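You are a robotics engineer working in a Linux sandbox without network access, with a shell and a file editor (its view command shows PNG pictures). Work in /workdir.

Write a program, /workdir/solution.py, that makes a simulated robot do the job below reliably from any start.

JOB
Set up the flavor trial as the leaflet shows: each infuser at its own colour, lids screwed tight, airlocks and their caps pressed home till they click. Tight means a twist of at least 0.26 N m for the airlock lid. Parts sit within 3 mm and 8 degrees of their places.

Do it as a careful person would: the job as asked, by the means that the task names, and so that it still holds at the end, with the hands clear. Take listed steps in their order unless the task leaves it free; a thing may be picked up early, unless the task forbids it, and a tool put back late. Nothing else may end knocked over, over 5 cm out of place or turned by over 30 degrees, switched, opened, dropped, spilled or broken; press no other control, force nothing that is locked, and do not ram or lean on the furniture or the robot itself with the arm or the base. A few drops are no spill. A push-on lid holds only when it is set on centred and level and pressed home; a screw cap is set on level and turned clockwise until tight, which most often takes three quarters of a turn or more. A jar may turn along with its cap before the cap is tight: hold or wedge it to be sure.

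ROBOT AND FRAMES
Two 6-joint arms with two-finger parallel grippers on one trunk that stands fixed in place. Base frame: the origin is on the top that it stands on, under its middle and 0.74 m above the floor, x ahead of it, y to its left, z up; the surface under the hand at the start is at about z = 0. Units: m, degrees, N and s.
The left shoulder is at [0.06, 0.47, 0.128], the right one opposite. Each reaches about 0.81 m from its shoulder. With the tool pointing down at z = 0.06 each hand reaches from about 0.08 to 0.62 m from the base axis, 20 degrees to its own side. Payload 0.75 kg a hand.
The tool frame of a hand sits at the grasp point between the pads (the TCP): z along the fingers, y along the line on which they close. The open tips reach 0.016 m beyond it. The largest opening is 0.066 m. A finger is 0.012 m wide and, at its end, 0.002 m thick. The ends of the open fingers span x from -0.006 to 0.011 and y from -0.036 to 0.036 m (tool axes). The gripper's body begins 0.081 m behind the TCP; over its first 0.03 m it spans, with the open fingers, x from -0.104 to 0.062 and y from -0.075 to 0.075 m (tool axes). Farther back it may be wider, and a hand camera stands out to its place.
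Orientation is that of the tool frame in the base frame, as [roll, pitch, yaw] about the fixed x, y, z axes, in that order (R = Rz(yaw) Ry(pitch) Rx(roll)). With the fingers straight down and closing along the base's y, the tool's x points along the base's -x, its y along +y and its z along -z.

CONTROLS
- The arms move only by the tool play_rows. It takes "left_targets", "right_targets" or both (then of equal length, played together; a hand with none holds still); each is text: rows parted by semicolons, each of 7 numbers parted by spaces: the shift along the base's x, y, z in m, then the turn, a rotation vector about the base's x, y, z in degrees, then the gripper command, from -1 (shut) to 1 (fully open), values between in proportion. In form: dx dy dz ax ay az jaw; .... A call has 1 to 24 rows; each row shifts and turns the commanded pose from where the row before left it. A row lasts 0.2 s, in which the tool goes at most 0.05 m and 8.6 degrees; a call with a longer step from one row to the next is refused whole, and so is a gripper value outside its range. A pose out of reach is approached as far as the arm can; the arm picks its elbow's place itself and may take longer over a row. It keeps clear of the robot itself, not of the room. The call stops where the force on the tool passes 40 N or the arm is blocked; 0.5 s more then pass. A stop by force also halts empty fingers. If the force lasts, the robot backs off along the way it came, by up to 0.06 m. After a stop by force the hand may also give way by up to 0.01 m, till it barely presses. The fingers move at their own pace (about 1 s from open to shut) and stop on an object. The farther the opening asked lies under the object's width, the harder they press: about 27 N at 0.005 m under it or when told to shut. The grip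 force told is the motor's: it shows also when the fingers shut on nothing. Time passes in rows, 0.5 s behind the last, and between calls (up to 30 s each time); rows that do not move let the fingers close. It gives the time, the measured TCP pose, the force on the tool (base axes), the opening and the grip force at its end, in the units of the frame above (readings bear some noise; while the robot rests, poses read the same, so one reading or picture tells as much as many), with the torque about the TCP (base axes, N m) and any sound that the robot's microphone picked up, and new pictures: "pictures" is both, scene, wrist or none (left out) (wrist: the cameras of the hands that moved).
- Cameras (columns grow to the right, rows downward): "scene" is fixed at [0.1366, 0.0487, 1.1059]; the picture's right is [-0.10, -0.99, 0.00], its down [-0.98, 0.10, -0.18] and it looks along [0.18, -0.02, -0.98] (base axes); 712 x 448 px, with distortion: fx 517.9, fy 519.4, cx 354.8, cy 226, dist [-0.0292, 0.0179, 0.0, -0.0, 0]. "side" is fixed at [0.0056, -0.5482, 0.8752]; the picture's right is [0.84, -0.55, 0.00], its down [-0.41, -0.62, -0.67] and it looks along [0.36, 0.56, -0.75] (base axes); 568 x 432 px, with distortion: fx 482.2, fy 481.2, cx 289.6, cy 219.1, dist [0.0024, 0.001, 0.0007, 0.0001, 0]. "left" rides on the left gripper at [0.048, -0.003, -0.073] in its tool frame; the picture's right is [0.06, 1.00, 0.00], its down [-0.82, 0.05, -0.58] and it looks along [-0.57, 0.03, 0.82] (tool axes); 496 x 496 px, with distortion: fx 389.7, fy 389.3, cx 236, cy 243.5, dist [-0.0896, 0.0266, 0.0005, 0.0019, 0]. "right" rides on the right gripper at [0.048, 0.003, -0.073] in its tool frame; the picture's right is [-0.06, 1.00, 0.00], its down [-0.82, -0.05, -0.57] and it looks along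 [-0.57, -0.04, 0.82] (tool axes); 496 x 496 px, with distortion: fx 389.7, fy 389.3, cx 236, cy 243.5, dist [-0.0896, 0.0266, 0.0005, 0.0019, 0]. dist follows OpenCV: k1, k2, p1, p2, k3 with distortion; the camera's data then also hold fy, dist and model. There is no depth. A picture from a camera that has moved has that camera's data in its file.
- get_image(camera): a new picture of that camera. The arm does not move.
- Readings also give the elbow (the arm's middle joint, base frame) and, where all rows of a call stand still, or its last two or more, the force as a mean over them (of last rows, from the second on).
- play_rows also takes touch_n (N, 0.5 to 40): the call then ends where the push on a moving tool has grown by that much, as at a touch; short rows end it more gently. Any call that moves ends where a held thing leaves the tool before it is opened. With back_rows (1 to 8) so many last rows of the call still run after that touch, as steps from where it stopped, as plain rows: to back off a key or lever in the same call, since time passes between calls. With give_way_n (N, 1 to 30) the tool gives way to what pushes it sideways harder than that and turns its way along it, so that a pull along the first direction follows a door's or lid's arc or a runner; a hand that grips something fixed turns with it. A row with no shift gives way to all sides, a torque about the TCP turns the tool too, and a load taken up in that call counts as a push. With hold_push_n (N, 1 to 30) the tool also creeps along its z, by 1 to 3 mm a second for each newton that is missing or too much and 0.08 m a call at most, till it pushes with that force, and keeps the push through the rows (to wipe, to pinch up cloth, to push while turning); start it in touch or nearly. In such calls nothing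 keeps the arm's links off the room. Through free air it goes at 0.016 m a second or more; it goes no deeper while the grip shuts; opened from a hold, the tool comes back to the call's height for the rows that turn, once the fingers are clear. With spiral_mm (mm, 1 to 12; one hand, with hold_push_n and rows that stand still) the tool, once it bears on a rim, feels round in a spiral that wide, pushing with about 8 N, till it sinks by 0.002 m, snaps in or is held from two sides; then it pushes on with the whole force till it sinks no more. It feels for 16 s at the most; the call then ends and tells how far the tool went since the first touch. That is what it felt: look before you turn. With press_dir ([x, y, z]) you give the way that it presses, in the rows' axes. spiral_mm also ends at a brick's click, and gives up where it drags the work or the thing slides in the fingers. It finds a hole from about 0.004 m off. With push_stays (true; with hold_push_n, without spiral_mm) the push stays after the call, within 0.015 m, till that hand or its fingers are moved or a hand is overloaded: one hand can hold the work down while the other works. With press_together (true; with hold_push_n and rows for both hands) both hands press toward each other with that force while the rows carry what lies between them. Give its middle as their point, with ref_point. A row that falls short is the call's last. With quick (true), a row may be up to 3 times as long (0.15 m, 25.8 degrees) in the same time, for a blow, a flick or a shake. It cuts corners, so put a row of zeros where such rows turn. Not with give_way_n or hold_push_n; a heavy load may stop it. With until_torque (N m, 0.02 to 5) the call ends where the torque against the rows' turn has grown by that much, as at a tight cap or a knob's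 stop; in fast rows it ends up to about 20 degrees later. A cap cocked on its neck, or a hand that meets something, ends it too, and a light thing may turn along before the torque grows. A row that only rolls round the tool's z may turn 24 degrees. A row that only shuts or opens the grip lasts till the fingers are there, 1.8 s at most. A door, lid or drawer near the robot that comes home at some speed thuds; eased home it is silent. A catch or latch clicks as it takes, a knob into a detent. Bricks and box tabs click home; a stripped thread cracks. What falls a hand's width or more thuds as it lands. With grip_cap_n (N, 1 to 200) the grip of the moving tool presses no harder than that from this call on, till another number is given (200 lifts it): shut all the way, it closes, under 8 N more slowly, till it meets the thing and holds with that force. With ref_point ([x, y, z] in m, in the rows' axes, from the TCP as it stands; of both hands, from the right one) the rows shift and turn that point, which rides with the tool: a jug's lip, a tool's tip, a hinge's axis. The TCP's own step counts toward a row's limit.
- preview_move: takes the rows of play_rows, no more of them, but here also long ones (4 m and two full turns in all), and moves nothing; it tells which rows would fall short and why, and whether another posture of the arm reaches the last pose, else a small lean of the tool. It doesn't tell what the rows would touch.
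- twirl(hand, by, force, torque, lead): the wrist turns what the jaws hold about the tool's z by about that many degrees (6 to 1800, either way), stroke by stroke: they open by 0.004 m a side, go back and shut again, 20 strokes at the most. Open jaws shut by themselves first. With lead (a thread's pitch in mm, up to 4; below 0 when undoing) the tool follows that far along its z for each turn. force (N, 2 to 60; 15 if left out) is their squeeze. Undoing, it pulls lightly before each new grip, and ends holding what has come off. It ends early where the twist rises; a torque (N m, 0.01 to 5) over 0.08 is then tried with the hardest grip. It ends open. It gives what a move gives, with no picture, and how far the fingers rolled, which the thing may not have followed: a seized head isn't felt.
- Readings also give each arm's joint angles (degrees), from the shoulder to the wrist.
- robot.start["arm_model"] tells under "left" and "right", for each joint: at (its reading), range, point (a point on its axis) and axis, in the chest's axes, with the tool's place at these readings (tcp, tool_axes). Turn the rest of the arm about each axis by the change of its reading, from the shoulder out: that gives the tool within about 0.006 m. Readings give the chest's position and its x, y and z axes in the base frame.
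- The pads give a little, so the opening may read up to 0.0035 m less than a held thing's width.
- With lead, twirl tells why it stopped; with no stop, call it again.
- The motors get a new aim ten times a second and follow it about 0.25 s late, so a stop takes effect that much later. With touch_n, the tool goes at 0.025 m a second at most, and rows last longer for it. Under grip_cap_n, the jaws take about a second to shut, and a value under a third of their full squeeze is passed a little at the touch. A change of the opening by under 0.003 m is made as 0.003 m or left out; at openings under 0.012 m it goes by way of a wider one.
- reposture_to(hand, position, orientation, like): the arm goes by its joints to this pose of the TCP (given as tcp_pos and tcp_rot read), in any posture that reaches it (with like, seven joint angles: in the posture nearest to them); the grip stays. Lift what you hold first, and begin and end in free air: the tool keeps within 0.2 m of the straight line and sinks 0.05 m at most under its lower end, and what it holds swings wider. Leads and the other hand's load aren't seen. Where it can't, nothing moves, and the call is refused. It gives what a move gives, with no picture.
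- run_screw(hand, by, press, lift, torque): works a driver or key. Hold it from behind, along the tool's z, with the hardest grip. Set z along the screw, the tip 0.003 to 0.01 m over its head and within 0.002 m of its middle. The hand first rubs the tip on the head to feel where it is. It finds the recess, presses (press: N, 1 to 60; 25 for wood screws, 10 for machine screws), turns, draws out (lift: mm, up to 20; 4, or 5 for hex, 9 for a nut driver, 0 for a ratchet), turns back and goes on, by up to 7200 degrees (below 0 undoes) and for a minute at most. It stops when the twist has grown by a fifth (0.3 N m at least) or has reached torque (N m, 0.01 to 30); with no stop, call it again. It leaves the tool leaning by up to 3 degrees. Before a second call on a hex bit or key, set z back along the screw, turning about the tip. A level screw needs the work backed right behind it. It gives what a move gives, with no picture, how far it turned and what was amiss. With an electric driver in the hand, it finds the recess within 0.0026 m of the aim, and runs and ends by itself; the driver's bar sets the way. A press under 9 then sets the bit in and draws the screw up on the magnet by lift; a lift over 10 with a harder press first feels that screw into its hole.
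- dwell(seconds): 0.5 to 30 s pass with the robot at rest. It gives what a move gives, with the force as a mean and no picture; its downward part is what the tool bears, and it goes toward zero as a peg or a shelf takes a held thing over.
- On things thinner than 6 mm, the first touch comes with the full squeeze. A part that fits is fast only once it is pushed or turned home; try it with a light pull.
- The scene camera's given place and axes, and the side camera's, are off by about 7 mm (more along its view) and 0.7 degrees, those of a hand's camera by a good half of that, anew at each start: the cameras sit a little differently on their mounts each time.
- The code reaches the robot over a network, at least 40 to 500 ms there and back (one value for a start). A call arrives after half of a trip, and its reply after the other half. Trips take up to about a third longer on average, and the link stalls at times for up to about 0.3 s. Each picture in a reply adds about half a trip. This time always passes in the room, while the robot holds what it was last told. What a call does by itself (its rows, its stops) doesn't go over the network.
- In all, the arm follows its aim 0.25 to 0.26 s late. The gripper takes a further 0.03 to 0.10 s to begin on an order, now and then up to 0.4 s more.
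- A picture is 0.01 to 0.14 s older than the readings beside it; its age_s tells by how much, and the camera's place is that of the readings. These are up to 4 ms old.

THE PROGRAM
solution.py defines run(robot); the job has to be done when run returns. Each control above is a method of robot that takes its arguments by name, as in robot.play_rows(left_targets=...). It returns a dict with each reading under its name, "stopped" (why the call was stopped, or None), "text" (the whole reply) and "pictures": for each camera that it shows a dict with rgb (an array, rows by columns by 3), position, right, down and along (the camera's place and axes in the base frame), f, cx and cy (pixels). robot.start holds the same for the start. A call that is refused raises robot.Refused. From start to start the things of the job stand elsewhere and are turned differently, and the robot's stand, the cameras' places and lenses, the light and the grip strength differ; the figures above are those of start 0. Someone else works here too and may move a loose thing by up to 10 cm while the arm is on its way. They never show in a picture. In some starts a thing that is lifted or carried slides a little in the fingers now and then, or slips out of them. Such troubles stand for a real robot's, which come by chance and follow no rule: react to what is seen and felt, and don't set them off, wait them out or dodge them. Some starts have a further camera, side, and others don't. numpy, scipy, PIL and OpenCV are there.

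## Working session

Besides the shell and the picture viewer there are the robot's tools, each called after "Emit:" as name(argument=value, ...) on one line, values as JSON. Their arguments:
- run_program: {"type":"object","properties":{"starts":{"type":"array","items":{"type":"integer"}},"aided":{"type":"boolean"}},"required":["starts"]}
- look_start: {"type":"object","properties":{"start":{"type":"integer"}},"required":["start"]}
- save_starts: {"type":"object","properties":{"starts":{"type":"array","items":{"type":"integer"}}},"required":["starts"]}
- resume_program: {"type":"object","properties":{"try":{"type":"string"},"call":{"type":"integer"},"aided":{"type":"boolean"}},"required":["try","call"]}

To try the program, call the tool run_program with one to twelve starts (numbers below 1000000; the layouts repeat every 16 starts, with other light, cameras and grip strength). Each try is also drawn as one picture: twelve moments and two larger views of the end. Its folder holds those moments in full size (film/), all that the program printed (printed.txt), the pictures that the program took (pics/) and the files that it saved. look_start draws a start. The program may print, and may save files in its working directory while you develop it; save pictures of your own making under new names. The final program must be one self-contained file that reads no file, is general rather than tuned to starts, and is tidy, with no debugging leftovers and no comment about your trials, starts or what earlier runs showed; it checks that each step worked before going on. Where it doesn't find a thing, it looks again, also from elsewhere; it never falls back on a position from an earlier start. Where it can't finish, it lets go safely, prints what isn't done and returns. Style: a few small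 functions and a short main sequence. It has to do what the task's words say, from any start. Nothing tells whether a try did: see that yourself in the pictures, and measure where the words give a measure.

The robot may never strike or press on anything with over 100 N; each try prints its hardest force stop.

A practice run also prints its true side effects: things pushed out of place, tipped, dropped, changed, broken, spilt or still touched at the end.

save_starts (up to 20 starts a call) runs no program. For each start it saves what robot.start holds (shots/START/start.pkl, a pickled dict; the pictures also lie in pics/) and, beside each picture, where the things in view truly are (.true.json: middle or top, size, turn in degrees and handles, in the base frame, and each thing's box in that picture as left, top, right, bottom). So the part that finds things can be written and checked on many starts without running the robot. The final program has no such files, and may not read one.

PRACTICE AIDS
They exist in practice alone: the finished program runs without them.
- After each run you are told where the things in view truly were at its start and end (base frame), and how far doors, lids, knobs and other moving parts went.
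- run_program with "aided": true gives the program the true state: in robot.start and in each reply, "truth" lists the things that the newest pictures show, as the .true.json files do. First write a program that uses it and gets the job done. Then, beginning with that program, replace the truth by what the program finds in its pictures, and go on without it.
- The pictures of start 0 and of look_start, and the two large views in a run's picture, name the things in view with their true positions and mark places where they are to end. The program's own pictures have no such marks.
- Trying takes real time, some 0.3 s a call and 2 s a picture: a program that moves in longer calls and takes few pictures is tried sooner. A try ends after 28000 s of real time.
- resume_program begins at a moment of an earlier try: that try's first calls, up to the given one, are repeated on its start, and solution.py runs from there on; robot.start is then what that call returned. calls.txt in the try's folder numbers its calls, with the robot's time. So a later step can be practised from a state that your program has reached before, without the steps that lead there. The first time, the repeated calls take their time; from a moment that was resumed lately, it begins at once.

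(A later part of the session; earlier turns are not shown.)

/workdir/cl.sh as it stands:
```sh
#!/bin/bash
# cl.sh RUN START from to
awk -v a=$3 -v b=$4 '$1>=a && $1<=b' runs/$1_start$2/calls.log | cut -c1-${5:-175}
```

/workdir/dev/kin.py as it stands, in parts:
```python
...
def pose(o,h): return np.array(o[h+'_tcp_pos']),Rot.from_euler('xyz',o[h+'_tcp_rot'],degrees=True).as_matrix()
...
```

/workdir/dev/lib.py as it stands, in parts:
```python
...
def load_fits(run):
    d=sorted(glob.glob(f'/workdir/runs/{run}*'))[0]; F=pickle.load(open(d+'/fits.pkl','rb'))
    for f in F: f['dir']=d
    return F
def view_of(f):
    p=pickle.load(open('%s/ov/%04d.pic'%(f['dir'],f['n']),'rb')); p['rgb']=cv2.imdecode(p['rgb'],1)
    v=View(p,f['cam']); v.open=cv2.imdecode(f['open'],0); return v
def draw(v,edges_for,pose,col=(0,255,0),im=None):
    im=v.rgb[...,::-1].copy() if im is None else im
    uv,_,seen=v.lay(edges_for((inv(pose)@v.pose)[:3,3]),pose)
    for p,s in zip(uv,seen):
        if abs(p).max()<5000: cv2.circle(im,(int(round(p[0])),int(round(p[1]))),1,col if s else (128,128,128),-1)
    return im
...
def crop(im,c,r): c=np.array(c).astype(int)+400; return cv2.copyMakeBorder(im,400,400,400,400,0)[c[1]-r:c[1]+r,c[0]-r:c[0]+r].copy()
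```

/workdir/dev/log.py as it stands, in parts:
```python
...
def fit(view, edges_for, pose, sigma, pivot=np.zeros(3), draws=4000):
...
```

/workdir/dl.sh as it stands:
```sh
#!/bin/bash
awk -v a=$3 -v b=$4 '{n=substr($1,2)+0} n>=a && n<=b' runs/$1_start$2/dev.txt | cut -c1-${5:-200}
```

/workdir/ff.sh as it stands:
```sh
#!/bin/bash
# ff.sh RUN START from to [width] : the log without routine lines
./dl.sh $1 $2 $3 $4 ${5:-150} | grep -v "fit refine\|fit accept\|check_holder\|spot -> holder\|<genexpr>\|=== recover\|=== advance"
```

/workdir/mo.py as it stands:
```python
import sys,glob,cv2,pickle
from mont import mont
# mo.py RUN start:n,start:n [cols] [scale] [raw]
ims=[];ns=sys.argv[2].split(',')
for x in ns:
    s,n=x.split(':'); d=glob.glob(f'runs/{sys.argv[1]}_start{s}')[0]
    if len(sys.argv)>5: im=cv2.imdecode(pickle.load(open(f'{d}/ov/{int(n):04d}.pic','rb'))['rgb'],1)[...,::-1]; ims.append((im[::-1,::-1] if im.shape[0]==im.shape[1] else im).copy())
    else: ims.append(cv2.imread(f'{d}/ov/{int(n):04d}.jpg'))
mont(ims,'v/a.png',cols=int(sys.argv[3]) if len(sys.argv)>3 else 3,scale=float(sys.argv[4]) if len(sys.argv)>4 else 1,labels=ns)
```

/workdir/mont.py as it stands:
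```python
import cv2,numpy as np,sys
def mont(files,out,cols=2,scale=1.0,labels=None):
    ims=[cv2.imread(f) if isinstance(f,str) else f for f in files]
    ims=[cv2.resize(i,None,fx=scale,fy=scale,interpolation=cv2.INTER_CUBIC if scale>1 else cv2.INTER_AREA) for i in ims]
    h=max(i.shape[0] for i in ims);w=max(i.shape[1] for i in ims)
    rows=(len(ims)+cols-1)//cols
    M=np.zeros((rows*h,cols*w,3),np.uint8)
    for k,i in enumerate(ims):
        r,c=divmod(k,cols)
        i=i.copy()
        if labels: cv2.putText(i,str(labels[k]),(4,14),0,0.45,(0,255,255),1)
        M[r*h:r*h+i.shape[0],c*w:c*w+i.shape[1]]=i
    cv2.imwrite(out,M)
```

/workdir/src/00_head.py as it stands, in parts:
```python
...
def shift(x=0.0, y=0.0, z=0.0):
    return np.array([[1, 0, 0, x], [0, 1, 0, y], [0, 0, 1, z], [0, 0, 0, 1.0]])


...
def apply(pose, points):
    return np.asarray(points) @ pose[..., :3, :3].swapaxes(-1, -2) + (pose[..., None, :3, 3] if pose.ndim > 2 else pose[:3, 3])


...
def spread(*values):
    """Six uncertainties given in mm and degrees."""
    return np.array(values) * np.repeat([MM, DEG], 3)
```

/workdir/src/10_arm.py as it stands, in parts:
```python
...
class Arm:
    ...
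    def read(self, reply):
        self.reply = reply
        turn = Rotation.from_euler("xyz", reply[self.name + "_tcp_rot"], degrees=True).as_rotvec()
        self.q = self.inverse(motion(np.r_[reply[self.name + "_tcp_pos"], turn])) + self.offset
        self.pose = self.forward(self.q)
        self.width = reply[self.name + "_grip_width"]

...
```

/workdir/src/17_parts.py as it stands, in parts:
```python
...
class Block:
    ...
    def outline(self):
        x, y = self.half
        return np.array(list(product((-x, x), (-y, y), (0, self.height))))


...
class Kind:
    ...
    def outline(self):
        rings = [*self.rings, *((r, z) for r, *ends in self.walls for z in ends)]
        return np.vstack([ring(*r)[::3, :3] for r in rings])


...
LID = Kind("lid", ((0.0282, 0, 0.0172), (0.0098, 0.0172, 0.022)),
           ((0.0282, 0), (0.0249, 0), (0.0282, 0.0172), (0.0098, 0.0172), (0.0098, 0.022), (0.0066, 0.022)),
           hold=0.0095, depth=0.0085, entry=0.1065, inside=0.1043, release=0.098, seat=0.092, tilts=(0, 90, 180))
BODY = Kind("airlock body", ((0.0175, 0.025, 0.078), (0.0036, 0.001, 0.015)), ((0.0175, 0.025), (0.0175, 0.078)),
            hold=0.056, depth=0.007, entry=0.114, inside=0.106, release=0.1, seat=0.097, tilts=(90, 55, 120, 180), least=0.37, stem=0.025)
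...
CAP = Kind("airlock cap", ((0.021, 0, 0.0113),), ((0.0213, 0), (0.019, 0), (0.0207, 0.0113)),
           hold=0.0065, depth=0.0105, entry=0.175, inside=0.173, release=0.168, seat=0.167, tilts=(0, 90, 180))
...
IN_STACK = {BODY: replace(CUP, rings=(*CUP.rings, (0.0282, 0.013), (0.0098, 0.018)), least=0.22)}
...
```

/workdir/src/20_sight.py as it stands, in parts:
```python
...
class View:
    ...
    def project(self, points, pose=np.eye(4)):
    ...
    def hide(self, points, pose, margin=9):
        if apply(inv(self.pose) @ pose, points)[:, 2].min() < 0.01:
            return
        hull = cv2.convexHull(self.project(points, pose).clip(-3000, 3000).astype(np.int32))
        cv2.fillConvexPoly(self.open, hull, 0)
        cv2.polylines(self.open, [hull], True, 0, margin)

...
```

```bash
cd /workdir && ./cl.sh 051 154 1200 1209 200; ./cl.sh 051 154 1244 1251 200; ./cl.sh 051 154 1300 1306 200; ./ff.sh 051 154 1443 1600 150 | cut -c1-150 | tail -12
```

```text
1200 l travel<pick_up [211.5   1.3  68.1] F [ 0.6 -2.4  3.6] w 37.0 bel[235, -17, 10]/89/128
1202 l line_up<pick_up [221.5 -10.6  41.4] F [-1.4  8.   2.4] w 37.0 bel[235, -17, 10]/89/128
1203 l settle<line_up [225.3 -12.8  37.4] F [ 1.  -1.5  3. ] w 37.0 bel[235, -17, 10]/89/128
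1204 l settle<line_up [219.1 -12.8  36.3] F [0.5 1.1 0.8] w 37.0 bel[235, -17, 10]/89/128
1205 l settle<line_up [221.2 -12.4  36.8] F [ 0.1 -1.7  3.7] w 37.0 bel[235, -17, 10]/89/128
1207 l reach_in<pick_up [222.7 -18.8  25.2] F [-5.3 14.8 10.7] w 37.4 bel[235, -17, 10]/89/128
1208 l reach_in<pick_up [223.5 -20.9  25.2] F [-10.1  22.7  19.3] w 37.7 bel[235, -17, 10]/89/128
1209 l relax<free_hands [223.9 -24.   25.7] F [-1.9  5.   2.1] w 37.0 bel[235, -17, 10]/89/128
1244 r line_up<pick_up [219.9 -13.6  41.3] F [ 4.3 18.  -2.7] w 36.7 bel[235, -17, 10]/89/128
1245 r settle<line_up [218.1 -11.8  42.6] F [-0.2 -4.4  1.5] w 36.7 bel[235, -17, 10]/89/128
1246 r settle<line_up [219.4 -11.1  40. ] F [1.2 3.4 3. ] w 36.7 bel[235, -17, 10]/89/128
1247 r settle<line_up [220.  -13.2  36.6] F [2.  7.6 1.1] w 36.7 bel[235, -17, 10]/89/128
1248 r settle<line_up [219.1 -12.5  38.1] F [1.  5.  1.9] w 36.7 bel[235, -17, 10]/89/128
1250 r reach_in<pick_up [222.6 -16.6  27.3] F [ 0.3 13.5  6.3] w 36.5 bel[235, -17, 10]/89/128
1251 r relax<free_hands [222.2 -17.5  27.8] F [ -2.  -10.1  -1.9] w 36.7 bel[235, -17, 10]/89/128
1300 r settle<line_up [211.9 -25.3  35.6] F [1.7 2.2 4.9] w 36.7 bel[235, -17, 10]/89/128
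1301 r settle<line_up [212.8 -25.1  37.7] F [-0.1  2.2  3.3] w 36.7 bel[235, -17, 10]/89/128
1302 r settle<line_up [212.3 -26.7  34.9] F [0.7 0.9 2.6] w 36.7 bel[235, -17, 10]/89/128
1304 r reach_in<pick_up [218.5 -22.6  24.7] F [ -8.  -16.9  12.9] w 35.5 bel[235, -17, 10]/89/128
1305 r reach_in<pick_up [218.9 -20.   24.4] F [-10.8 -16.8  20.7] w 35.0 bel[235, -17, 10]/89/128
1306 r relax<free_hands [219.6 -19.1  24.4] F [-3.3 -8.4  7.6] w 36.0 bel[235, -17, 10]/89/128
[1558]   fit see_held cap 0.82/0.77 moved [-0.3  0.  -0. ] tilt 1.2
[1566] lower -> None s(1.8,-0.4,-3.8) s(-0.7,0.1,1.0) s(-1.9,-1.0,-0.7) s(-0.4,-0.7,0.1) 176(-0.2,-0.2,0.8|4) 173(-0.3,-0.0,3.2|4) 169(-0.4,-0.1,6.8|7
[1567]   fit see_held cap 0.83/0.77 moved [-0.2  0.1  0.1] tilt 1.2
[1569]   fit see_held cap 0.83/0.77 moved [-0.2  0.1  0.1] tilt 0.8
[1577] lower -> None s(0.9,-0.4,-1.2) s(1.7,1.0,1.0) s(1.6,-0.2,-0.4) s(-1.2,0.5,0.1) 176(-1.4,0.3,1.1|3) 173(-1.5,0.2,2.7|5) 169(-1.3,0.3,6.3|6)
[1578]   fit see_held cap 0.82/0.77 moved [-0.3  0.  -0.1] tilt 0.6
[1580]   fit see_held cap 0.81/0.78 moved [-0.3  0.  -0. ] tilt 0.2
[1588] lower -> None s(-1.6,0.3,-2.6) s(2.5,-0.1,-1.2) s(0.9,-0.2,0.7) s(0.4,0.1,0.9) 176(1.3,1.2,2.5|4) 173(1.0,1.0,3.1|5) 169(0.8,0.9,6.6|7)
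[1589]   fit see_held cap 0.82/0.77 moved [-0.2  0.1  0.1] tilt 0.4
[1591]   fit see_held cap 0.81/0.77 moved [-0.2  0.  -0. ] tilt 0.5
[1599] lower -> None s(0.3,1.2,-1.4) s(0.3,-0.0,-2.7) s(1.1,-0.1,1.1) s(-0.3,0.1,-2.4) 176(-0.8,0.5,-0.3|3) 173(-0.7,1.5,3.5|5) 169(-0.9,1.1,7.0|7)
[1600]   fit see_held cap 0.81/0.77 moved [-0.2  0.  -0. ] tilt 0.9
```

```bash
cd /workdir && python3 mo.py 051 154:1201,154:1206,154:1243,154:1249,154:1303,154:1339 3 0.7
```

```text
(no output)
```

View /workdir/v/a.png

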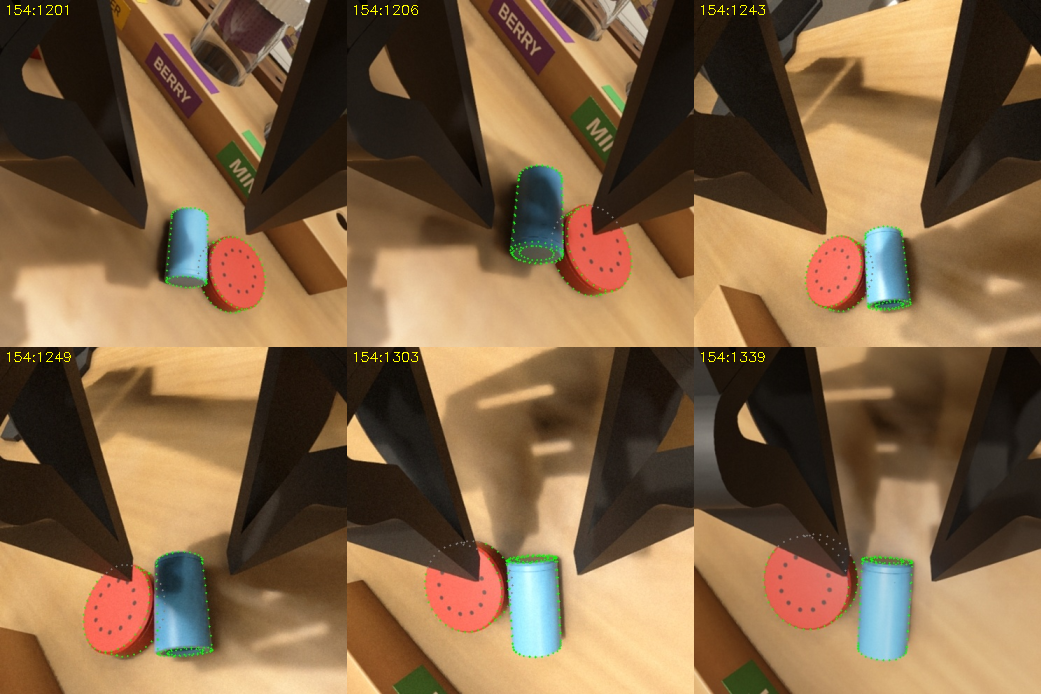

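```bash
cd /workdir && ./ff.sh 051 154 1443 1555 190 | cut -c1-190 | grep -v "see_held" | head -30; ./cl.sh 051 154 1470 1472 220; tail -5 runs/051_start154/dev.txt | cut -c1-200
```

```text
[1444]    press 13 [-0.1 -2.  23.4] F [-7.2  9.  -4.3] Mz -0.06 w 11.5 g 0
[1444] pick_up airlock cap right slot 2 tilt -12 head 140 open 58 cost 2.4 turn True at [257.4 -49.7   6.7]
[1451]   fit examine cap 0.71/1.00 moved [ 1.4  1.5 -0.9] tilt 1.2
[1457]   fit examine cap 0.72/1.00 moved [ 0.5 -1.6  2. ] tilt 1.3
[1457]   fit examine cap 0.37/1.00 moved [-0.4  0.4 -2.6] tilt 178.8
[1458] reach_in -> [-0.4  1.4  1.5] F [0.8 2.2 4.4] Mz 0.04 w 57.6 g 0
[1459] pick_up -> airlock cap right slot 2 tilt -12 head 140 open 58 cost 1.8 turn True at [259.3 -49.9   7.8] F [-2.8 -4.2  6. ] Mz -0.07 w 40.6 g 19 grasp off [3.5 0.  8.7]
[1463]   fit see_place holder 0.54/0.02 moved [-0.9  0.1 -0.2] tilt 0.0 | err [ 2.   0.8 -0.2] tilt 0
[1463]   fit see_place body 0.35/0.90 moved [-1.  -0.1  1. ] tilt 0.6 | err [ 2.3 -0.7  1. ] tilt 0
[1463]   fit see_place body 0.40/0.97 moved [0.1 0.  0.4] tilt 0.5 | err [ 2.4 -0.7  1.5] tilt 0
[1471] lower -> None s(3.2,-3.2,-2.0) s(-0.6,0.2,2.2) s(-0.7,-0.2,0.2) s(-0.6,-0.2,2.4) 176(-0.7,1.4,1.4|4) 173(-0.8,1.3,2.9|6) 169(-1.2,0.7,6.4|7)
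[1482] lower -> None s(-0.7,-0.6,1.3) s(0.1,1.0,-2.5) s(-0.3,1.2,0.2) s(-1.1,-0.2,-0.1) 176(-0.4,0.7,1.1|4) 173(-0.3,0.8,3.2|6) 169(-0.4,0.5,6.8|7)
[1492] lower -> None s(1.4,-0.7,-0.9) s(-0.0,1.3,0.7) s(0.3,0.1,0.7) 176(0.5,1.0,2.1|4) 173(1.0,1.6,3.5|6) 169(0.6,1.0,6.9|8)
[1503] lower -> None s(0.8,-0.5,-2.4) s(0.7,1.0,1.9) s(0.5,-1.4,-3.6) s(-0.8,0.4,-1.0) 176(-2.3,1.2,0.6|4) 173(-1.9,1.3,3.1|5) 169(-1.6,1.6,6.7|8)
[1512] lower -> None s(-1.0,1.1,-3.7) s(0.1,0.6,-0.4) 176(0.2,0.9,0.8|3) 173(-0.4,0.7,3.3|5) 169(-0.4,0.7,6.9|7)
[1524] lower -> None s(1.7,-1.4,-0.2) s(0.4,1.5,1.7) s(-1.3,0.4,-1.9) s(1.5,-0.2,-1.0) 176(1.2,-1.1,-0.6|4) 173(0.3,-1.6,0.6|4) 169(0.3,-1.6,3.9|5) 166(-0.1,-2.2,7.3|3)
[1534] lower -> None s(1.1,0.6,-3.5) s(0.8,0.5,-0.4) s(0.0,-0.0,-0.3) 176(-0.3,0.6,0.4|4) 173(-0.5,0.9,3.3|5) 169(-0.4,0.9,6.9|5)
[1543] lower -> None s(0.4,-1.2,-3.3) s(0.4,-0.5,-0.2) 176(0.5,-0.7,-0.3|3) 173(0.3,-0.7,3.2|5) 169(0.1,-0.2,6.8|7)
[1555] lower -> None s(-2.2,1.0,-4.6) s(0.6,-0.9,2.1) s(2.0,-1.0,2.3) s(0.4,-0.1,-1.1) 176(-0.1,-0.5,-3.1|4) 173(-0.2,-0.2,0.0|5) 169(-0.4,-0.1,3.3|6) 166(-0.4,0.2,6.6|7)
1470 r lower<feel_in [352.2 -25.  190.3] F [ 8.9 12.4  6.5] w 40.6 bel[353, -17, 154]/0/-17 bod[353, -19, 136]/0/167 lid[353, -19, 103]/0/-132
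1471 r lower<feel_in [351.8 -25.5 190.3] F [ 8.6 12.9  6.9] w 40.6 bel[353, -18, 154]/0/-17 bod[353, -20, 136]/0/167 lid[353, -19, 103]/0/-132
[1652] lower -> None s(-1.3,1.0,-0.1) s(0.9,-0.9,-0.3) s(1.2,0.7,-0.6) s(-0.5,0.5,-2.6) 176(-0.4,0.6,-0.1|6) 173(-0.7,0.9,3.5|8) 169(-0.7,1.0,7.1|9)
[1653]   fit see_held cap 0.82/0.77 moved [-0.2  0.  -0. ] tilt 0.4
[1655]   fit see_held cap 0.82/0.77 moved [-0.2  0.  -0. ] tilt 0.3
[1655] !!! MISHAP the airlock cap does not go in
[1655] END t 2941 real 3593 cpu 275 mem 433
```

```bash
cd /workdir && python3 mo.py 051 154:1463,154:1472,154:1483,154:1525,154:1556,154:1653 3 0.75; grep -n "^\[1472\]\|^\[1474\]\|^\[1483\]\|^\[1525\]" runs/051_start154/dev.txt | cut -c1-200; ./cl.sh 051 154 1480 1482 220; ./cl.sh 051 154 1523 1524 220
```

```text
812:[1472]   fit see_held cap 0.82/0.78 moved [-0.2  0.1 -0.2] tilt 1.3
813:[1474]   fit see_held cap 0.82/0.78 moved [-0.3  0.  -0.2] tilt 2.2
815:[1483]   fit see_held cap 0.80/0.78 moved [-0.2  0.  -0.1] tilt 0.5
827:[1525]   fit see_held cap 0.82/0.77 moved [-0.2  0.1  0.1] tilt 0.7
1480 r lower<feel_in [352.9 -25.4 192. ] F [ 8.3 10.4  3.6] w 40.6 bel[353, -18, 154]/0/-17 bod[353, -19, 136]/0/167 lid[353, -19, 103]/0/-132
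1481 r lower<feel_in [353.  -25.3 190.5] F [ 8.5 11.1  6. ] w 40.6 bel[353, -17, 154]/0/-17 bod[353, -19, 136]/0/167 lid[353, -19, 103]/0/-132
1482 r lower<feel_in [352.9 -25.5 190.6] F [7.2 9.4 7.3] w 40.6 bel[353, -17, 154]/0/-17 bod[353, -19, 136]/0/167 lid[353, -19, 103]/0/-132
1523 r lower<feel_in [352.1 -29.1 187.8] F [ 9.4 12.2  4.9] w 40.6 bel[353, -18, 154]/0/-16 bod[353, -19, 136]/0/167 lid[353, -19, 103]/0/-132
1524 r lower<feel_in [351.7 -29.6 187.7] F [2.2 3.3 2.7] w 40.6 bel[352, -18, 154]/0/-16 bod[353, -19, 136]/0/167 lid[353, -19, 103]/0/-132
```

View /workdir/v/a.png

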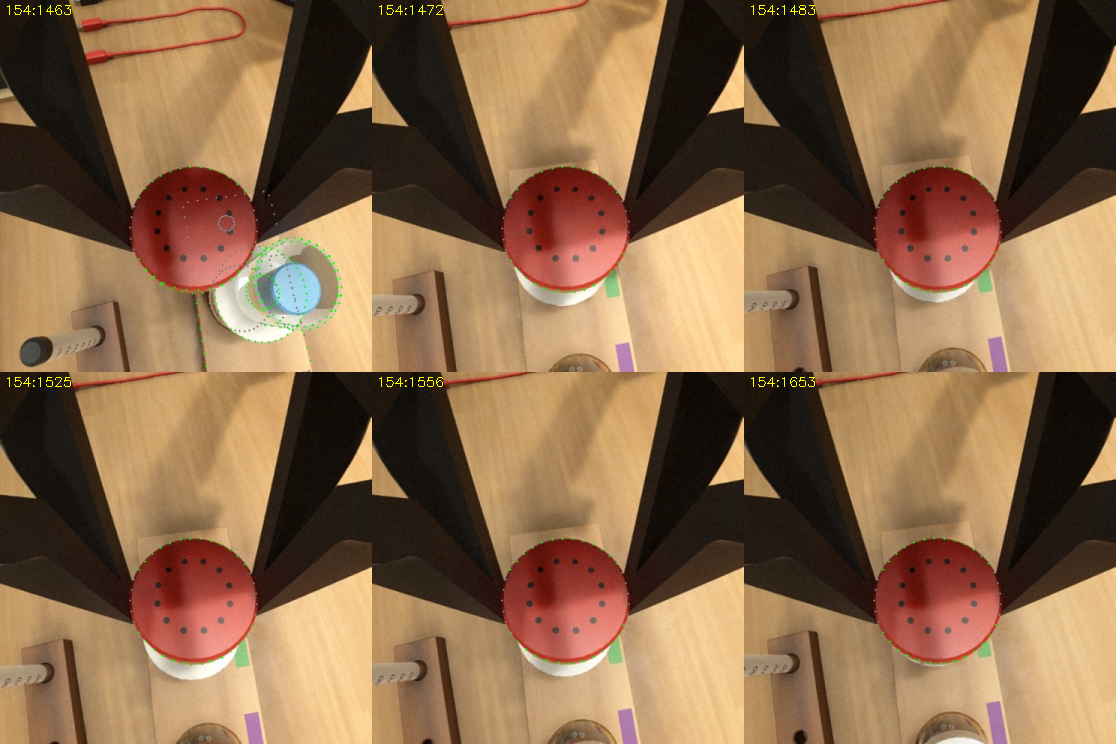

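```bash
cd /workdir && python3 - <<'E'
import re
L=[l for l in open('runs/051_start154/calls.log') if 1463<int(l.split()[0])<1656]
prev=None
for a,b in zip(L,L[1:]):
    if 'lower<feel_in' in a and 'lower<feel_in' not in b: print(a.strip()[:170])
E
grep -n "fit see_held cap" runs/051_start154/dev.txt | sed -n '5,8p' | cut -c1-150; grep "^\[1463\]" runs/051_start154/dev.txt | cut -c1-150
```

```text
1471 r lower<feel_in [351.8 -25.5 190.3] F [ 8.6 12.9  6.9] w 40.6 bel[353, -18, 154]/0/-17 bod[353, -20, 136]/0/167 lid[353, -19, 103]/0/-132
1482 r lower<feel_in [352.9 -25.5 190.6] F [7.2 9.4 7.3] w 40.6 bel[353, -17, 154]/0/-17 bod[353, -19, 136]/0/167 lid[353, -19, 103]/0/-132
1492 r lower<feel_in [352.6 -25.3 190.7] F [7.6 9.4 8.4] w 40.6 bel[353, -17, 154]/0/-17 bod[353, -19, 136]/0/167 lid[353, -19, 103]/0/-132
1503 r lower<feel_in [352.  -25.6 190.6] F [ 6.8 10.9  7.5] w 40.6 bel[353, -17, 154]/0/-17 bod[353, -19, 136]/0/167 lid[353, -19, 103]/0/-132
1512 r lower<feel_in [352.4 -24.4 190.8] F [ 7.8 11.9  7.1] w 40.6 bel[353, -18, 154]/0/-17 bod[353, -19, 136]/0/167 lid[353, -19, 103]/0/-132
1524 r lower<feel_in [351.7 -29.6 187.7] F [2.2 3.3 2.7] w 40.6 bel[352, -18, 154]/0/-16 bod[353, -19, 136]/0/167 lid[353, -19, 103]/0/-132
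1534 r lower<feel_in [354.1 -25.4 190.7] F [7.  8.9 5.2] w 40.6 bel[353, -18, 154]/0/-16 bod[353, -19, 136]/0/167 lid[353, -19, 103]/0/-132
1543 r lower<feel_in [351.5 -25.6 190.6] F [ 6.9 10.5  6.6] w 40.6 bel[353, -18, 154]/0/-16 bod[353, -19, 136]/0/167 lid[353, -19, 103]/0/-132
1555 r lower<feel_in [352.7 -28.1 187. ] F [8.  9.5 7.1] w 40.6 bel[352, -18, 154]/0/-16 bod[353, -19, 136]/0/167 lid[353, -19, 103]/0/-132
1566 r lower<feel_in [353.5 -24.8 190.6] F [ 8.  11.   7.1] w 40.6 bel[352, -18, 154]/0/-17 bod[353, -19, 136]/0/167 lid[353, -19, 103]/0/-132
1577 r lower<feel_in [349.4 -26.7 190.1] F [ 7.5 11.5  5.7] w 40.6 bel[352, -18, 154]/0/-17 bod[353, -19, 136]/0/167 lid[353, -19, 103]/0/-132
1588 r lower<feel_in [355.7 -26.6 190.4] F [ 7.5 10.7  7. ] w 40.6 bel[352, -18, 154]/0/-17 bod[353, -19, 136]/0/167 lid[353, -19, 103]/0/-132
1599 r lower<feel_in [351.  -23.  190.8] F [6.8 9.4 7.2] w 40.6 bel[351, -18, 154]/0/-17 bod[353, -19, 136]/0/167 lid[353, -19, 103]/0/-132
1611 r lower<feel_in [353.2 -26.5 186.9] F [ 5.6  7.6 10.9] w 40.6 bel[351, -17, 154]/1/-17 bod[353, -18, 136]/1/167 lid[353, -18, 103]/1/-132
1622 r lower<feel_in [353.8 -25.1 190.6] F [ 7.8 11.   6.6] w 40.6 bel[351, -18, 154]/0/-17 bod[353, -20, 136]/0/167 lid[353, -19, 103]/0/-132
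1630 r lower<feel_in [348.1 -24.7 190.7] F [ 8.1 10.9  5.8] w 40.6 bel[351, -19, 154]/0/-18 bod[353, -19, 136]/0/167 lid[353, -19, 103]/0/-132
1641 r lower<feel_in [353.  -28.7 187.9] F [ 8.4 12.   5. ] w 40.6 bel[351, -18, 154]/0/-18 bod[353, -18, 136]/0/167 lid[353, -19, 103]/0/-132
1652 r lower<feel_in [352.8 -22.5 190.8] F [ 7.  10.1  8.9] w 40.6 bel[351, -18, 154]/0/-18 bod[353, -19, 136]/0/167 lid[353, -19, 103]/0/-132
807:[1463]   fit see_held cap 0.74/0.80 moved [-0.4 -0.6 -1.2] tilt 1.5
812:[1472]   fit see_held cap 0.82/0.78 moved [-0.2  0.1 -0.2] tilt 1.3
813:[1474]   fit see_held cap 0.82/0.78 moved [-0.3  0.  -0.2] tilt 2.2
815:[1483]   fit see_held cap 0.80/0.78 moved [-0.2  0.  -0.1] tilt 0.5
[1463]   fit see_held cap 0.74/0.80 moved [-0.4 -0.6 -1.2] tilt 1.5
[1463]   fit see_place holder 0.54/0.02 moved [-0.9  0.1 -0.2] tilt 0.0 | err [ 2.   0.8 -0.2] tilt 0
[1463]   fit see_place body 0.35/0.90 moved [-1.  -0.1  1. ] tilt 0.6 | err [ 2.3 -0.7  1. ] tilt 0
[1463]   fit see_place body 0.40/0.97 moved [0.1 0.  0.4] tilt 0.5 | err [ 2.4 -0.7  1.5] tilt 0
```

```bash
cd /workdir && cat dev/t44.py; cat dev/lib.py; cat dev/zoom.py
```

```text
import re,glob,sys,collections
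for kind in ('jar','infuser','lid','airlock body','airlock bell','airlock cap','thermometer'):
    out=[]
    for f in sorted(glob.glob(f'runs/{sys.argv[1]}_*/dev.txt')):
        cur=None;n=0;o=''
        for l in open(f):
            if '=== advance' in l or 'END' in l:
                if n: o+=' %d'%n
                cur=l.split('advance ')[-1].rsplit(' t ',1)[0]; n=0
            if cur==kind and '] lower ->' in l: n+=1
        out.append(o.strip())
    print(kind,' | '.join(out))
import glob,pickle,json,sys
exec(''.join(open(f).read() for f in sorted(glob.glob('/workdir/src/*.py'))))
np.set_printoptions(suppress=True, precision=1, linewidth=220)
def load_fits(run):
    d=sorted(glob.glob(f'/workdir/runs/{run}*'))[0]; F=pickle.load(open(d+'/fits.pkl','rb'))
    for f in F: f['dir']=d
    return F
def view_of(f):
    p=pickle.load(open('%s/ov/%04d.pic'%(f['dir'],f['n']),'rb')); p['rgb']=cv2.imdecode(p['rgb'],1)
    v=View(p,f['cam']); v.open=cv2.imdecode(f['open'],0); return v
def draw(v,edges_for,pose,col=(0,255,0),im=None):
    im=v.rgb[...,::-1].copy() if im is None else im
    uv,_,seen=v.lay(edges_for((inv(pose)@v.pose)[:3,3]),pose)
    for p,s in zip(uv,seen):
        if abs(p).max()<5000: cv2.circle(im,(int(round(p[0])),int(round(p[1]))),1,col if s else (128,128,128),-1)
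    return im
class _R: pass
def bench_at(run, call):
    d=sorted(glob.glob(f'/workdir/runs/{run}*'))[0]; st=pickle.load(open(f'{d}/st/{call}.pkl','rb'))
    r=_R(); r.start=pickle.load(open('/workdir/shots/0/start.pkl','rb')); b=Bench(r)
    for a,x in zip(b.arms,st['arms']): vars(a).update(x,robot=r)
    vars(b).update(st['bench'],robot=r); b.clutter=b.clutter.astype(np.float32)
    for t,x in zip([b.holder,b.rack,*b.parts],st['things']): vars(t).update(x)
    return b
def pic_of(run,n):
    d=sorted(glob.glob(f'/workdir/runs/{run}*'))[0]; p=pickle.load(open('%s/ov/%04d.pic'%(d,n),'rb')); p['rgb']=cv2.imdecode(p['rgb'],1); return p
def load_drops(run='039'):
    D=[]
    for f in sorted(glob.glob(f'/workdir/runs/{run}_start*/drops.pkl')):
        for d in pickle.load(open(f,'rb')): d['s']=int(f.split('start')[1].split('/')[0]); D.append(d)
    return D
def kept(p):
    v=View(dict(p,rgb=cv2.imdecode(p['rgb'],1)),p['cam']); v.open=cv2.imdecode(p['open'],0); return v
KINDS={k.name:k for k in (HOLDER,RACK,*ORDER)}
sys.path.insert(0,'/workdir')
from mont import mont
def crop(im,c,r): c=np.array(c).astype(int)+400; return cv2.copyMakeBorder(im,400,400,400,400,0)[c[1]-r:c[1]+r,c[0]-r:c[0]+r].copy()
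exec(open('/workdir/dev/lib.py').read())
# zoom.py RUN kind radius s:n,s:n [cols] [draw]
ims=[];lab=[];FF={}
for sn in sys.argv[4].split(','):
    s,n=sn.split(':'); n=int(n); F=FF.setdefault(s,None) or load_fits(sys.argv[1]+'_start'+s); FF[s]=F
    G=[f for f in F if f['n']==n and sys.argv[2] in (f['kind'] or '')]; f=max(G,key=lambda f:f['match']); v=view_of(f); k=KINDS[f['kind']]
    c=v.project([[0,0,k.height/2]],f['pose'])[0]
    im=draw(v,k.edges,f['pose']) if len(sys.argv)>6 else v.rgb[...,::-1]
    ims.append(cv2.resize(crop(im,c,int(sys.argv[3]))[::-1,::-1],(300,300),interpolation=cv2.INTER_CUBIC)); lab.append(sn)
mont(ims,'v/a.png',cols=int(sys.argv[5]) if len(sys.argv)>5 else 4,labels=lab)
```

```bash
cd /workdir && for r in 048 050 051; do python3 dev/t44.py $r | grep "cap\|body"; done; cat > dev/t62.py <<'E'
exec(open('/workdir/dev/lib.py').read())
F=load_fits('051_start154')
body=[f for f in F if f['n']==1463 and f['kind']=='airlock body'][0]
print('body',body['pose'][:3,3]*1000, 'rim', apply(body['pose'],[0,0,.078])*1000)
for f in F:
    if f['n'] in (1463,1472,1483,1525,1556,1612,1642,1653) and f['kind']=='airlock cap':
        v=view_of(f); v.hide(CAP.outline(),f['pose'],5)
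        g=fit(v,LID.edges,shift(*body['pose'][:2,3],LID.seat),spread(3,3,.3,.1,.1,.01))
        print(f['n'],'cap',f['pose'][:3,3]*1000,'lid',g.pose[:3,3]*1000,'%.2f %.2f'%(g.match,g.seen))
E
timeout 200 python3 dev/t62.py
```

```text
airlock body 1 1 1 | 1 1 1 | 1 1 1 | 1 1 1 | 1 1 1 | 1 1 1 | 1 1 1 | 1 1 1 | 1 1 1 | 1 1 1
airlock cap 1 1 4 | 2 1 1 | 2 1 1 | 1 1 1 | 1 1 1 | 1 1 1 | 3 1 3 | 1 1 1 | 1 1 1 | 1 1 1
airlock body 1 1 1 | 1 1 1 | 1 1 1 | 1 1 1 | 1 1 1 | 1 1 1 | 1 1 1 | 1 1 1 | 1 1 1 | 1 1 1 | 1 1 1 | 1 1 1
airlock cap 1 1 1 | 1 3 2 | 1 1 1 | 1 1 1 | 1 1 1 | 2 1 2 | 1 1 1 | 1 1 1 | 1 2 1 | 1 1 1 | 1 1 1 | 2 1 1
airlock body 1 1 1 |  | 1 2 1 | 1 1 1 | 1 1 1 |  | 1 2 1 | 1 1 | 2 18 1 1 |  | 1 1 1 | 1 1 1
airlock cap 1 1 1 |  | 1 1 1 | 1 1 2 | 1 1 1 |  | 3 1 2 |  | 1 1 18 |  | 1 3 2 | 1 1 1
body [355.7 -19.6  98. ] rim [354.9 -19.8 176. ]
1463 cap [391.8 -46.  192.6] lid [354.8 -19.3  92. ] 0.28 0.85
1472 cap [353.8 -19.  176.8] lid [355.4 -19.7  92. ] 0.78 0.14
1483 cap [355.  -18.8 177.3] lid [355.7 -19.4  92. ] 0.76 0.12
1525 cap [353.9 -22.8 174.5] lid [355.4 -19.5  92. ] 0.79 0.16
1556 cap [355.  -21.3 173.9] lid [355.5 -19.5  92. ] 0.79 0.14
1612 cap [355.4 -19.5 173.9] lid [355.6 -18.3  92. ] 0.79 0.13
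1642 cap [355.1 -22.  174.6] lid [355.6 -19.   92. ] 0.79 0.16
1653 cap [355.  -15.7 177.6] lid [355.4 -19.   92. ] 0.25 0.05
```

```bash
cd /workdir && cat > dev/t63.py <<'E'
exec(open('/workdir/dev/lib.py').read())
F=load_fits('051_start154')
body=[f for f in F if f['n']==1463 and f['kind']=='airlock body'][0]
v=view_of(body); c=v.project([[0,0,.06]],body['pose'])[0]
a=v.rgb[...,::-1]; b=draw(v,IN_STACK[BODY].edges,body['pose'])
mont([cv2.resize(crop(im,c,110)[::-1,::-1],(600,600),interpolation=cv2.INTER_CUBIC) for im in (a,b)],'v/a.png',cols=2,labels=['raw','fit'])
E
timeout 200 python3 dev/t63.py; grep -n "lower ->" runs/051_start154/dev.txt | sed -n '14,20p' | cut -c1-220; grep -n "pick_up -> airlock body" runs/051_start154/dev.txt | cut -c1-130; grep -n "fit calibrate" runs/051_start154/dev.txt | cut -c1-130
```

```text
397:[716] lower -> None s(0.4,-2.6,0.1) s(-1.2,-0.7,1.7) s(-0.2,1.6,0.6) s(-0.6,1.0,-0.4) 116(-0.7,0.9,1.2|3) 112(-1.2,0.3,0.5|3) 108(-1.2,-0.3,1.7|2) 105(-1.0,0.3,-0.2|3) 102(-0.8,0.4,-1.4|3)
401:[730] lower -> None s(2.5,-2.3,2.9) s(-2.7,-0.1,0.1) s(-0.9,0.2,1.6) s(1.1,-0.2,2.3) 116(0.1,0.2,1.7|3) 112(0.3,0.2,0.3|3) 108(-0.2,-0.2,0.8|4) 105(-0.6,-0.6,0.8|3) 102(-0.7,-0.9,0.0|3) 98(-0.5,-0.7,0.3|4)
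406:[744] lower -> None s(0.8,1.5,1.0) s(1.6,-1.6,-4.9) s(0.3,1.6,2.0) s(1.5,-0.8,0.3) 116(0.4,-0.8,2.7|3) 112(0.5,-0.6,0.8|3) 108(-0.1,-0.9,1.7|4) 105(-0.2,-1.0,1.6|3) 102(-0.4,-0.6,1.4|3) 98(-0.4,-0.7,1.7|3)
410:[758] lower -> None s(1.3,-1.2,2.7) s(1.2,-0.4,-0.1) s(0.7,-0.3,-0.9) s(-0.1,0.1,1.4) 116(-0.2,0.8,-0.4|2) 112(-0.3,0.4,1.2|3) 108(-0.2,0.6,3.9|6) 105(-0.1,0.6,-0.3|2) 102(-0.7,-0.4,0.6|4) 98(-0.5,-0.3,0.6|4)
415:[770] lower -> None s(2.6,-1.6,1.6) s(-1.4,0.1,3.3) s(-0.1,0.3,2.6) s(-0.4,-0.1,1.1) 116(-0.2,-0.9,0.8|3) 112(-0.3,-0.4,0.9|2) 108(-0.4,-0.7,3.9|6) 105(-0.6,-0.4,7.3|8)
420:[781] lower -> None s(0.3,-1.5,5.1) s(0.8,0.5,-0.8) s(0.0,2.0,0.2) s(0.1,-0.7,-2.5) 116(0.0,-1.1,0.2|3) 112(-0.7,-0.5,1.0|4) 108(-0.8,-0.4,4.1|5)
425:[793] lower -> None s(0.4,0.4,4.8) s(1.1,-1.0,-1.2) s(-1.1,0.9,-2.0) s(0.7,-0.2,1.8) 116(0.4,-0.2,2.9|3) 112(0.4,-0.8,2.9|3) 108(0.0,-1.0,4.2|6) 105(-0.2,-1.0,7.6|6)
365:[642] pick_up -> airlock body left slot 0 tilt -42 head -123 open 51 cost 1.4 turn True at [120.9 -16.1  20.3] F [-0.5  1.8  2
393:[701] pick_up -> airlock body right slot 2 tilt -90 head -129 open 51 cost 8.2 turn True at [ 434.8 -180.2   19.8] F [-5.3 -3.
498:[943] pick_up -> airlock body left slot 1 tilt -42 head -160 open 51 cost 1.5 turn True at [143.  -41.2  19.4] F [-2.7  8.3  1
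522:[967] pick_up -> airlock body left slot 1 tilt -71 head -158 open 44 cost 8.1 turn True at [202.1 -22.1  14.8] F [-1.9  7.7  8
548:[1014] pick_up -> airlock body right slot 2 tilt 110 head 65 open 51 cost 9.6 turn False at [ 524.7 -108.1   20.1] F [-10.5  -
558:[1038] pick_up -> airlock body left slot 2 tilt -42 head -120 open 51 cost 1.6 turn True at [ 164.2 -100.1   19.5] F [-1.9  6.
23:[9]   fit calibrate fingers 0.83/1.00 
24:[9]   fit calibrate holder 0.73/0.98 moved [ 21.4  22.6 -13.5] tilt 3.4 | err [  7.   14.7 -13.5] tilt 0
25:[12]   fit calibrate holder 0.73/0.99 moved [-2.2 -0.9  1.4] tilt 0.7 | err [-6.7 -9.1  1.4] tilt 0
26:[15]   fit calibrate holder 0.79/0.56 moved [-0.8  1.4 -1.7] tilt 0.4 | err [-5.9 -7.1 -1.7] tilt 0
27:[18]   fit calibrate holder 0.73/0.81 moved [-0.4  0.7  0.5] tilt 0.1 | err [-4.7 -7.4  0.5] tilt 0
28:[21]   fit calibrate holder 0.72/0.66 moved [-1.  -0.2 -1.4] tilt 0.3 | err [-5.1 -8.5 -1.4] tilt 0
29:[24]   fit calibrate holder 0.77/0.61 moved [-0.2  0.2 -0.3] tilt 0.1 | err [-4.8 -7.5 -0.3] tilt 0
30:[27]   fit calibrate holder 0.73/0.73 moved [-0.5 -0.   0.3] tilt 0.3 | err [-5.1 -7.6  0.3] tilt 0
31:[34]   fit calibrate fingers 0.82/1.00 
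32:[34]   fit calibrate holder 0.74/0.75 moved [ -3.3   1.8 -10.3] tilt 2.3 | err [ -8.2  -5.6 -10.3] tilt 0
33:[37]   fit calibrate holder 0.69/1.00 moved [ 3.6 -1.6  0.8] tilt 0.4 | err [ 7.1 -2.8  0.8] tilt 0
34:[40]   fit calibrate holder 0.71/0.45 moved [ 2.9 -0.2  1.7] tilt 0.4 | err [ 6.9 -0.5  1.7] tilt 0
35:[43]   fit calibrate holder 0.72/0.85 moved [ 2.7 -0.6  1.5] tilt 0.2 | err [ 6.9 -0.1  1.5] tilt 0
36:[46]   fit calibrate holder 0.66/0.61 moved [ 0.6  0.9 -0.5] tilt 0.1 | err [ 3.9  1.4 -0.5] tilt 0
37:[49]   fit calibrate holder 0.75/0.60 moved [ 1.2 -0.7  1.3] tilt 0.2 | err [ 4.4 -0.1  1.3] tilt 0
38:[52]   fit calibrate holder 0.73/0.87 moved [-0.8  1.4  0.2] tilt 0.1 | err [2.6 2.4 0.2] tilt 0
```

View /workdir/v/a.png

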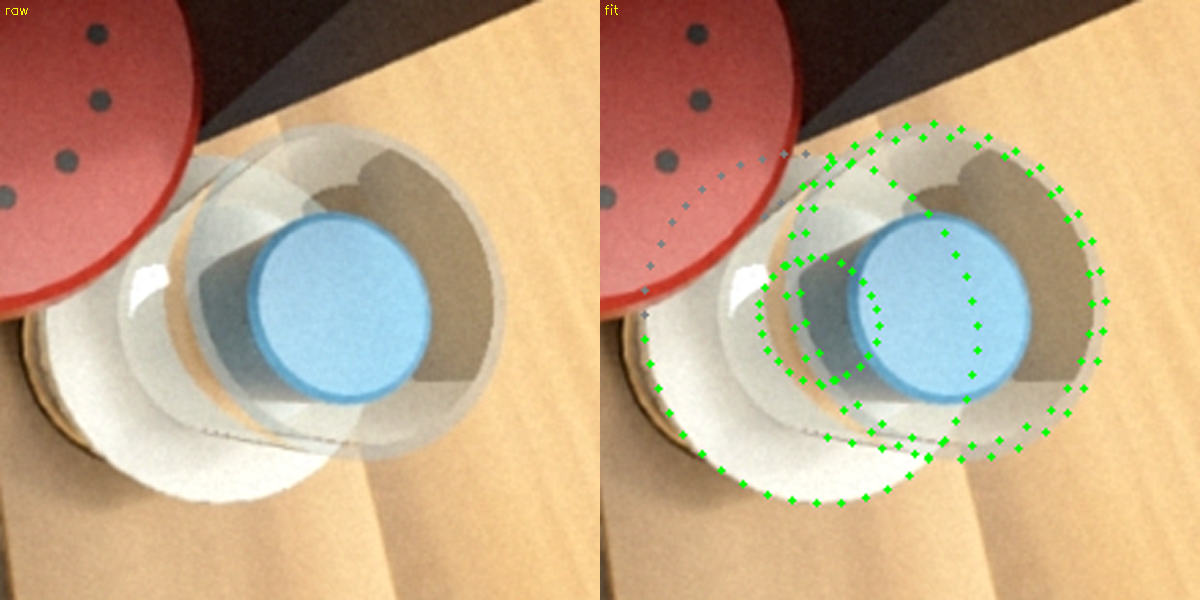

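```bash
cd /workdir && ./ff.sh 051 154 695 800 140 | cut -c1-140 | grep -v "lower ->"; python3 mo.py 051 154:706,154:717,154:731,154:771 4 0.6
```

```text
[699]   fit examine body 0.49/1.00 moved [ 1.  -0.2  0.7] tilt 89.0 | err [ 3.8 -0.2  1.8] tilt 90
[699]   fit examine body 0.33/0.96 moved [ 0.   0.  -0.1] tilt 91.0 | err [19.5 19.3  2.1] tilt 90
[700] reach_in -> [ 1.1  0.2 -1.7] F [1.3 1.  3.6] Mz -0.03 w 51.1 g 0
[701] pick_up -> airlock body right slot 2 tilt -90 head -129 open 51 cost 8.2 turn True at [ 434.8 -180.2   19.8] F [-5.3 -3.9  1.9] Mz -0.
[706]   fit see_held body 0.26/0.90 moved [ 0.3  0.1 -0.9] tilt 0.7 | err [ 2.8  0.7 -0.2] tilt 1
[706]   fit see_place holder 0.12/0.05 moved [-2.  -1.2 -0.2] tilt 0.0 | err [ 1.7 -0.9 -0.2] tilt 0
[706]   fit see_place lid 0.72/0.94 moved [-2.2  1.1 -0.3] tilt 0.6 | err [ 3.1  1.2 -0.3] tilt 0
[717]   fit see_held body 0.22/0.90 moved [-0.   0.2 -0. ] tilt 0.4 | err [ 3.1  0.6 -0.2] tilt 0
[717]   fit see_held body 0.22/0.90 moved [-0.   0.2 -0. ] tilt 0.4 | err [ 3.1  0.6 -0.2] tilt 0
[719]   fit see_held body 0.26/0.91 moved [ 0.1  0.1 -0. ] tilt 0.2 | err [ 2.4  0.4 -1. ] tilt 1
[731]   fit see_held body 0.21/0.90 moved [-0.   0.2 -0.1] tilt 0.3 | err [ 2.8  0.8 -1.1] tilt 0
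[731]   fit see_held body 0.22/0.90 moved [-0.1  0.2  0. ] tilt 0.3 | err [ 2.7  0.8 -1. ] tilt 0
[733]   fit see_held body 0.24/0.90 moved [0.  0.3 0. ] tilt 0.2 | err [ 2.5  1.2 -1.4] tilt 0
[733]   fit see_held body 0.25/0.91 moved [ 3.8 -1.2 -1. ] tilt 1.4 | err [ 6.3 -0.2 -2.5] tilt 0
[745]   fit see_held body 0.21/0.90 moved [-0.   0.2  0. ] tilt 0.1 | err [ 2.9  1.  -0.6] tilt 0
[745]   fit see_held body 0.21/0.91 moved [ 3.9 -1.2 -1. ] tilt 1.2 | err [ 6.9 -0.4 -1.6] tilt 0
[747]   fit see_held body 0.26/0.91 moved [-0.   0.1 -0. ] tilt 0.3 | err [ 2.2  0.1 -1.9] tilt 0
[759]   fit see_held body 0.22/0.90 moved [-0.   0.2  0. ] tilt 0.4 | err [ 2.8  1.  -0.6] tilt 1
[759]   fit see_held body 0.22/0.90 moved [-0.   0.2  0. ] tilt 0.4 | err [ 2.8  1.  -0.6] tilt 1
[761]   fit see_held body 0.25/0.90 moved [0.1 0.2 0. ] tilt 0.5 | err [ 3.3  1.  -1.2] tilt 0
[761]   fit see_held body 0.26/0.91 moved [ 4.3 -1.4 -1.2] tilt 1.2 | err [ 7.5 -0.5 -2.5] tilt 0
[771]   fit see_held body 0.23/0.91 moved [ 0.2  0.2 -0.1] tilt 0.8 | err [ 6.9 -0.5 -1.9] tilt 1
[771]   fit see_held body 0.23/0.91 moved [ 0.2  0.2 -0.1] tilt 0.8 | err [ 6.9 -0.5 -1.9] tilt 1
[773]   fit see_held body 0.23/0.91 moved [ 0.2  0.3 -0.1] tilt 0.9 | err [ 6.4 -0.2 -2.1] tilt 2
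[773]   fit see_held body 0.23/0.91 moved [ 0.2  0.3 -0.1] tilt 0.9 | err [ 6.4 -0.2 -2.1] tilt 2
[782]   fit see_held body 0.23/0.91 moved [ 0.3  0.2 -0.2] tilt 0.3 | err [ 6.9 -0.1 -1.9] tilt 1
[782]   fit see_held body 0.23/0.91 moved [ 0.2  0.2 -0. ] tilt 0.3 | err [ 6.8 -0.  -1.7] tilt 1
[784]   fit see_held body 0.24/0.91 moved [ 0.2  0.2 -0.1] tilt 0.7 | err [ 6.6 -0.4 -2.8] tilt 2
[784]   fit see_held body 0.24/0.91 moved [ 0.2  0.2 -0.1] tilt 0.8 | err [ 6.7 -0.4 -2.8] tilt 2
[794]   fit see_held body 0.22/0.91 moved [ 0.1  0.3 -0.1] tilt 0.9 | err [ 6.8 -0.4 -1.7] tilt 1
[794]   fit see_held body 0.22/0.91 moved [ 0.3  0.2 -0.1] tilt 0.9 | err [ 6.9 -0.4 -1.8] tilt 1
[796]   fit see_held body 0.24/0.93 moved [ 1.7 -0.2  0.2] tilt 4.3 | err [ 8.6 -1.2 -1.6] tilt 1
[796]   fit see_held body 0.24/0.92 moved [-0.2  0.3  0.7] tilt 4.7 | err [ 6.7 -0.6 -1.2] tilt 1
```

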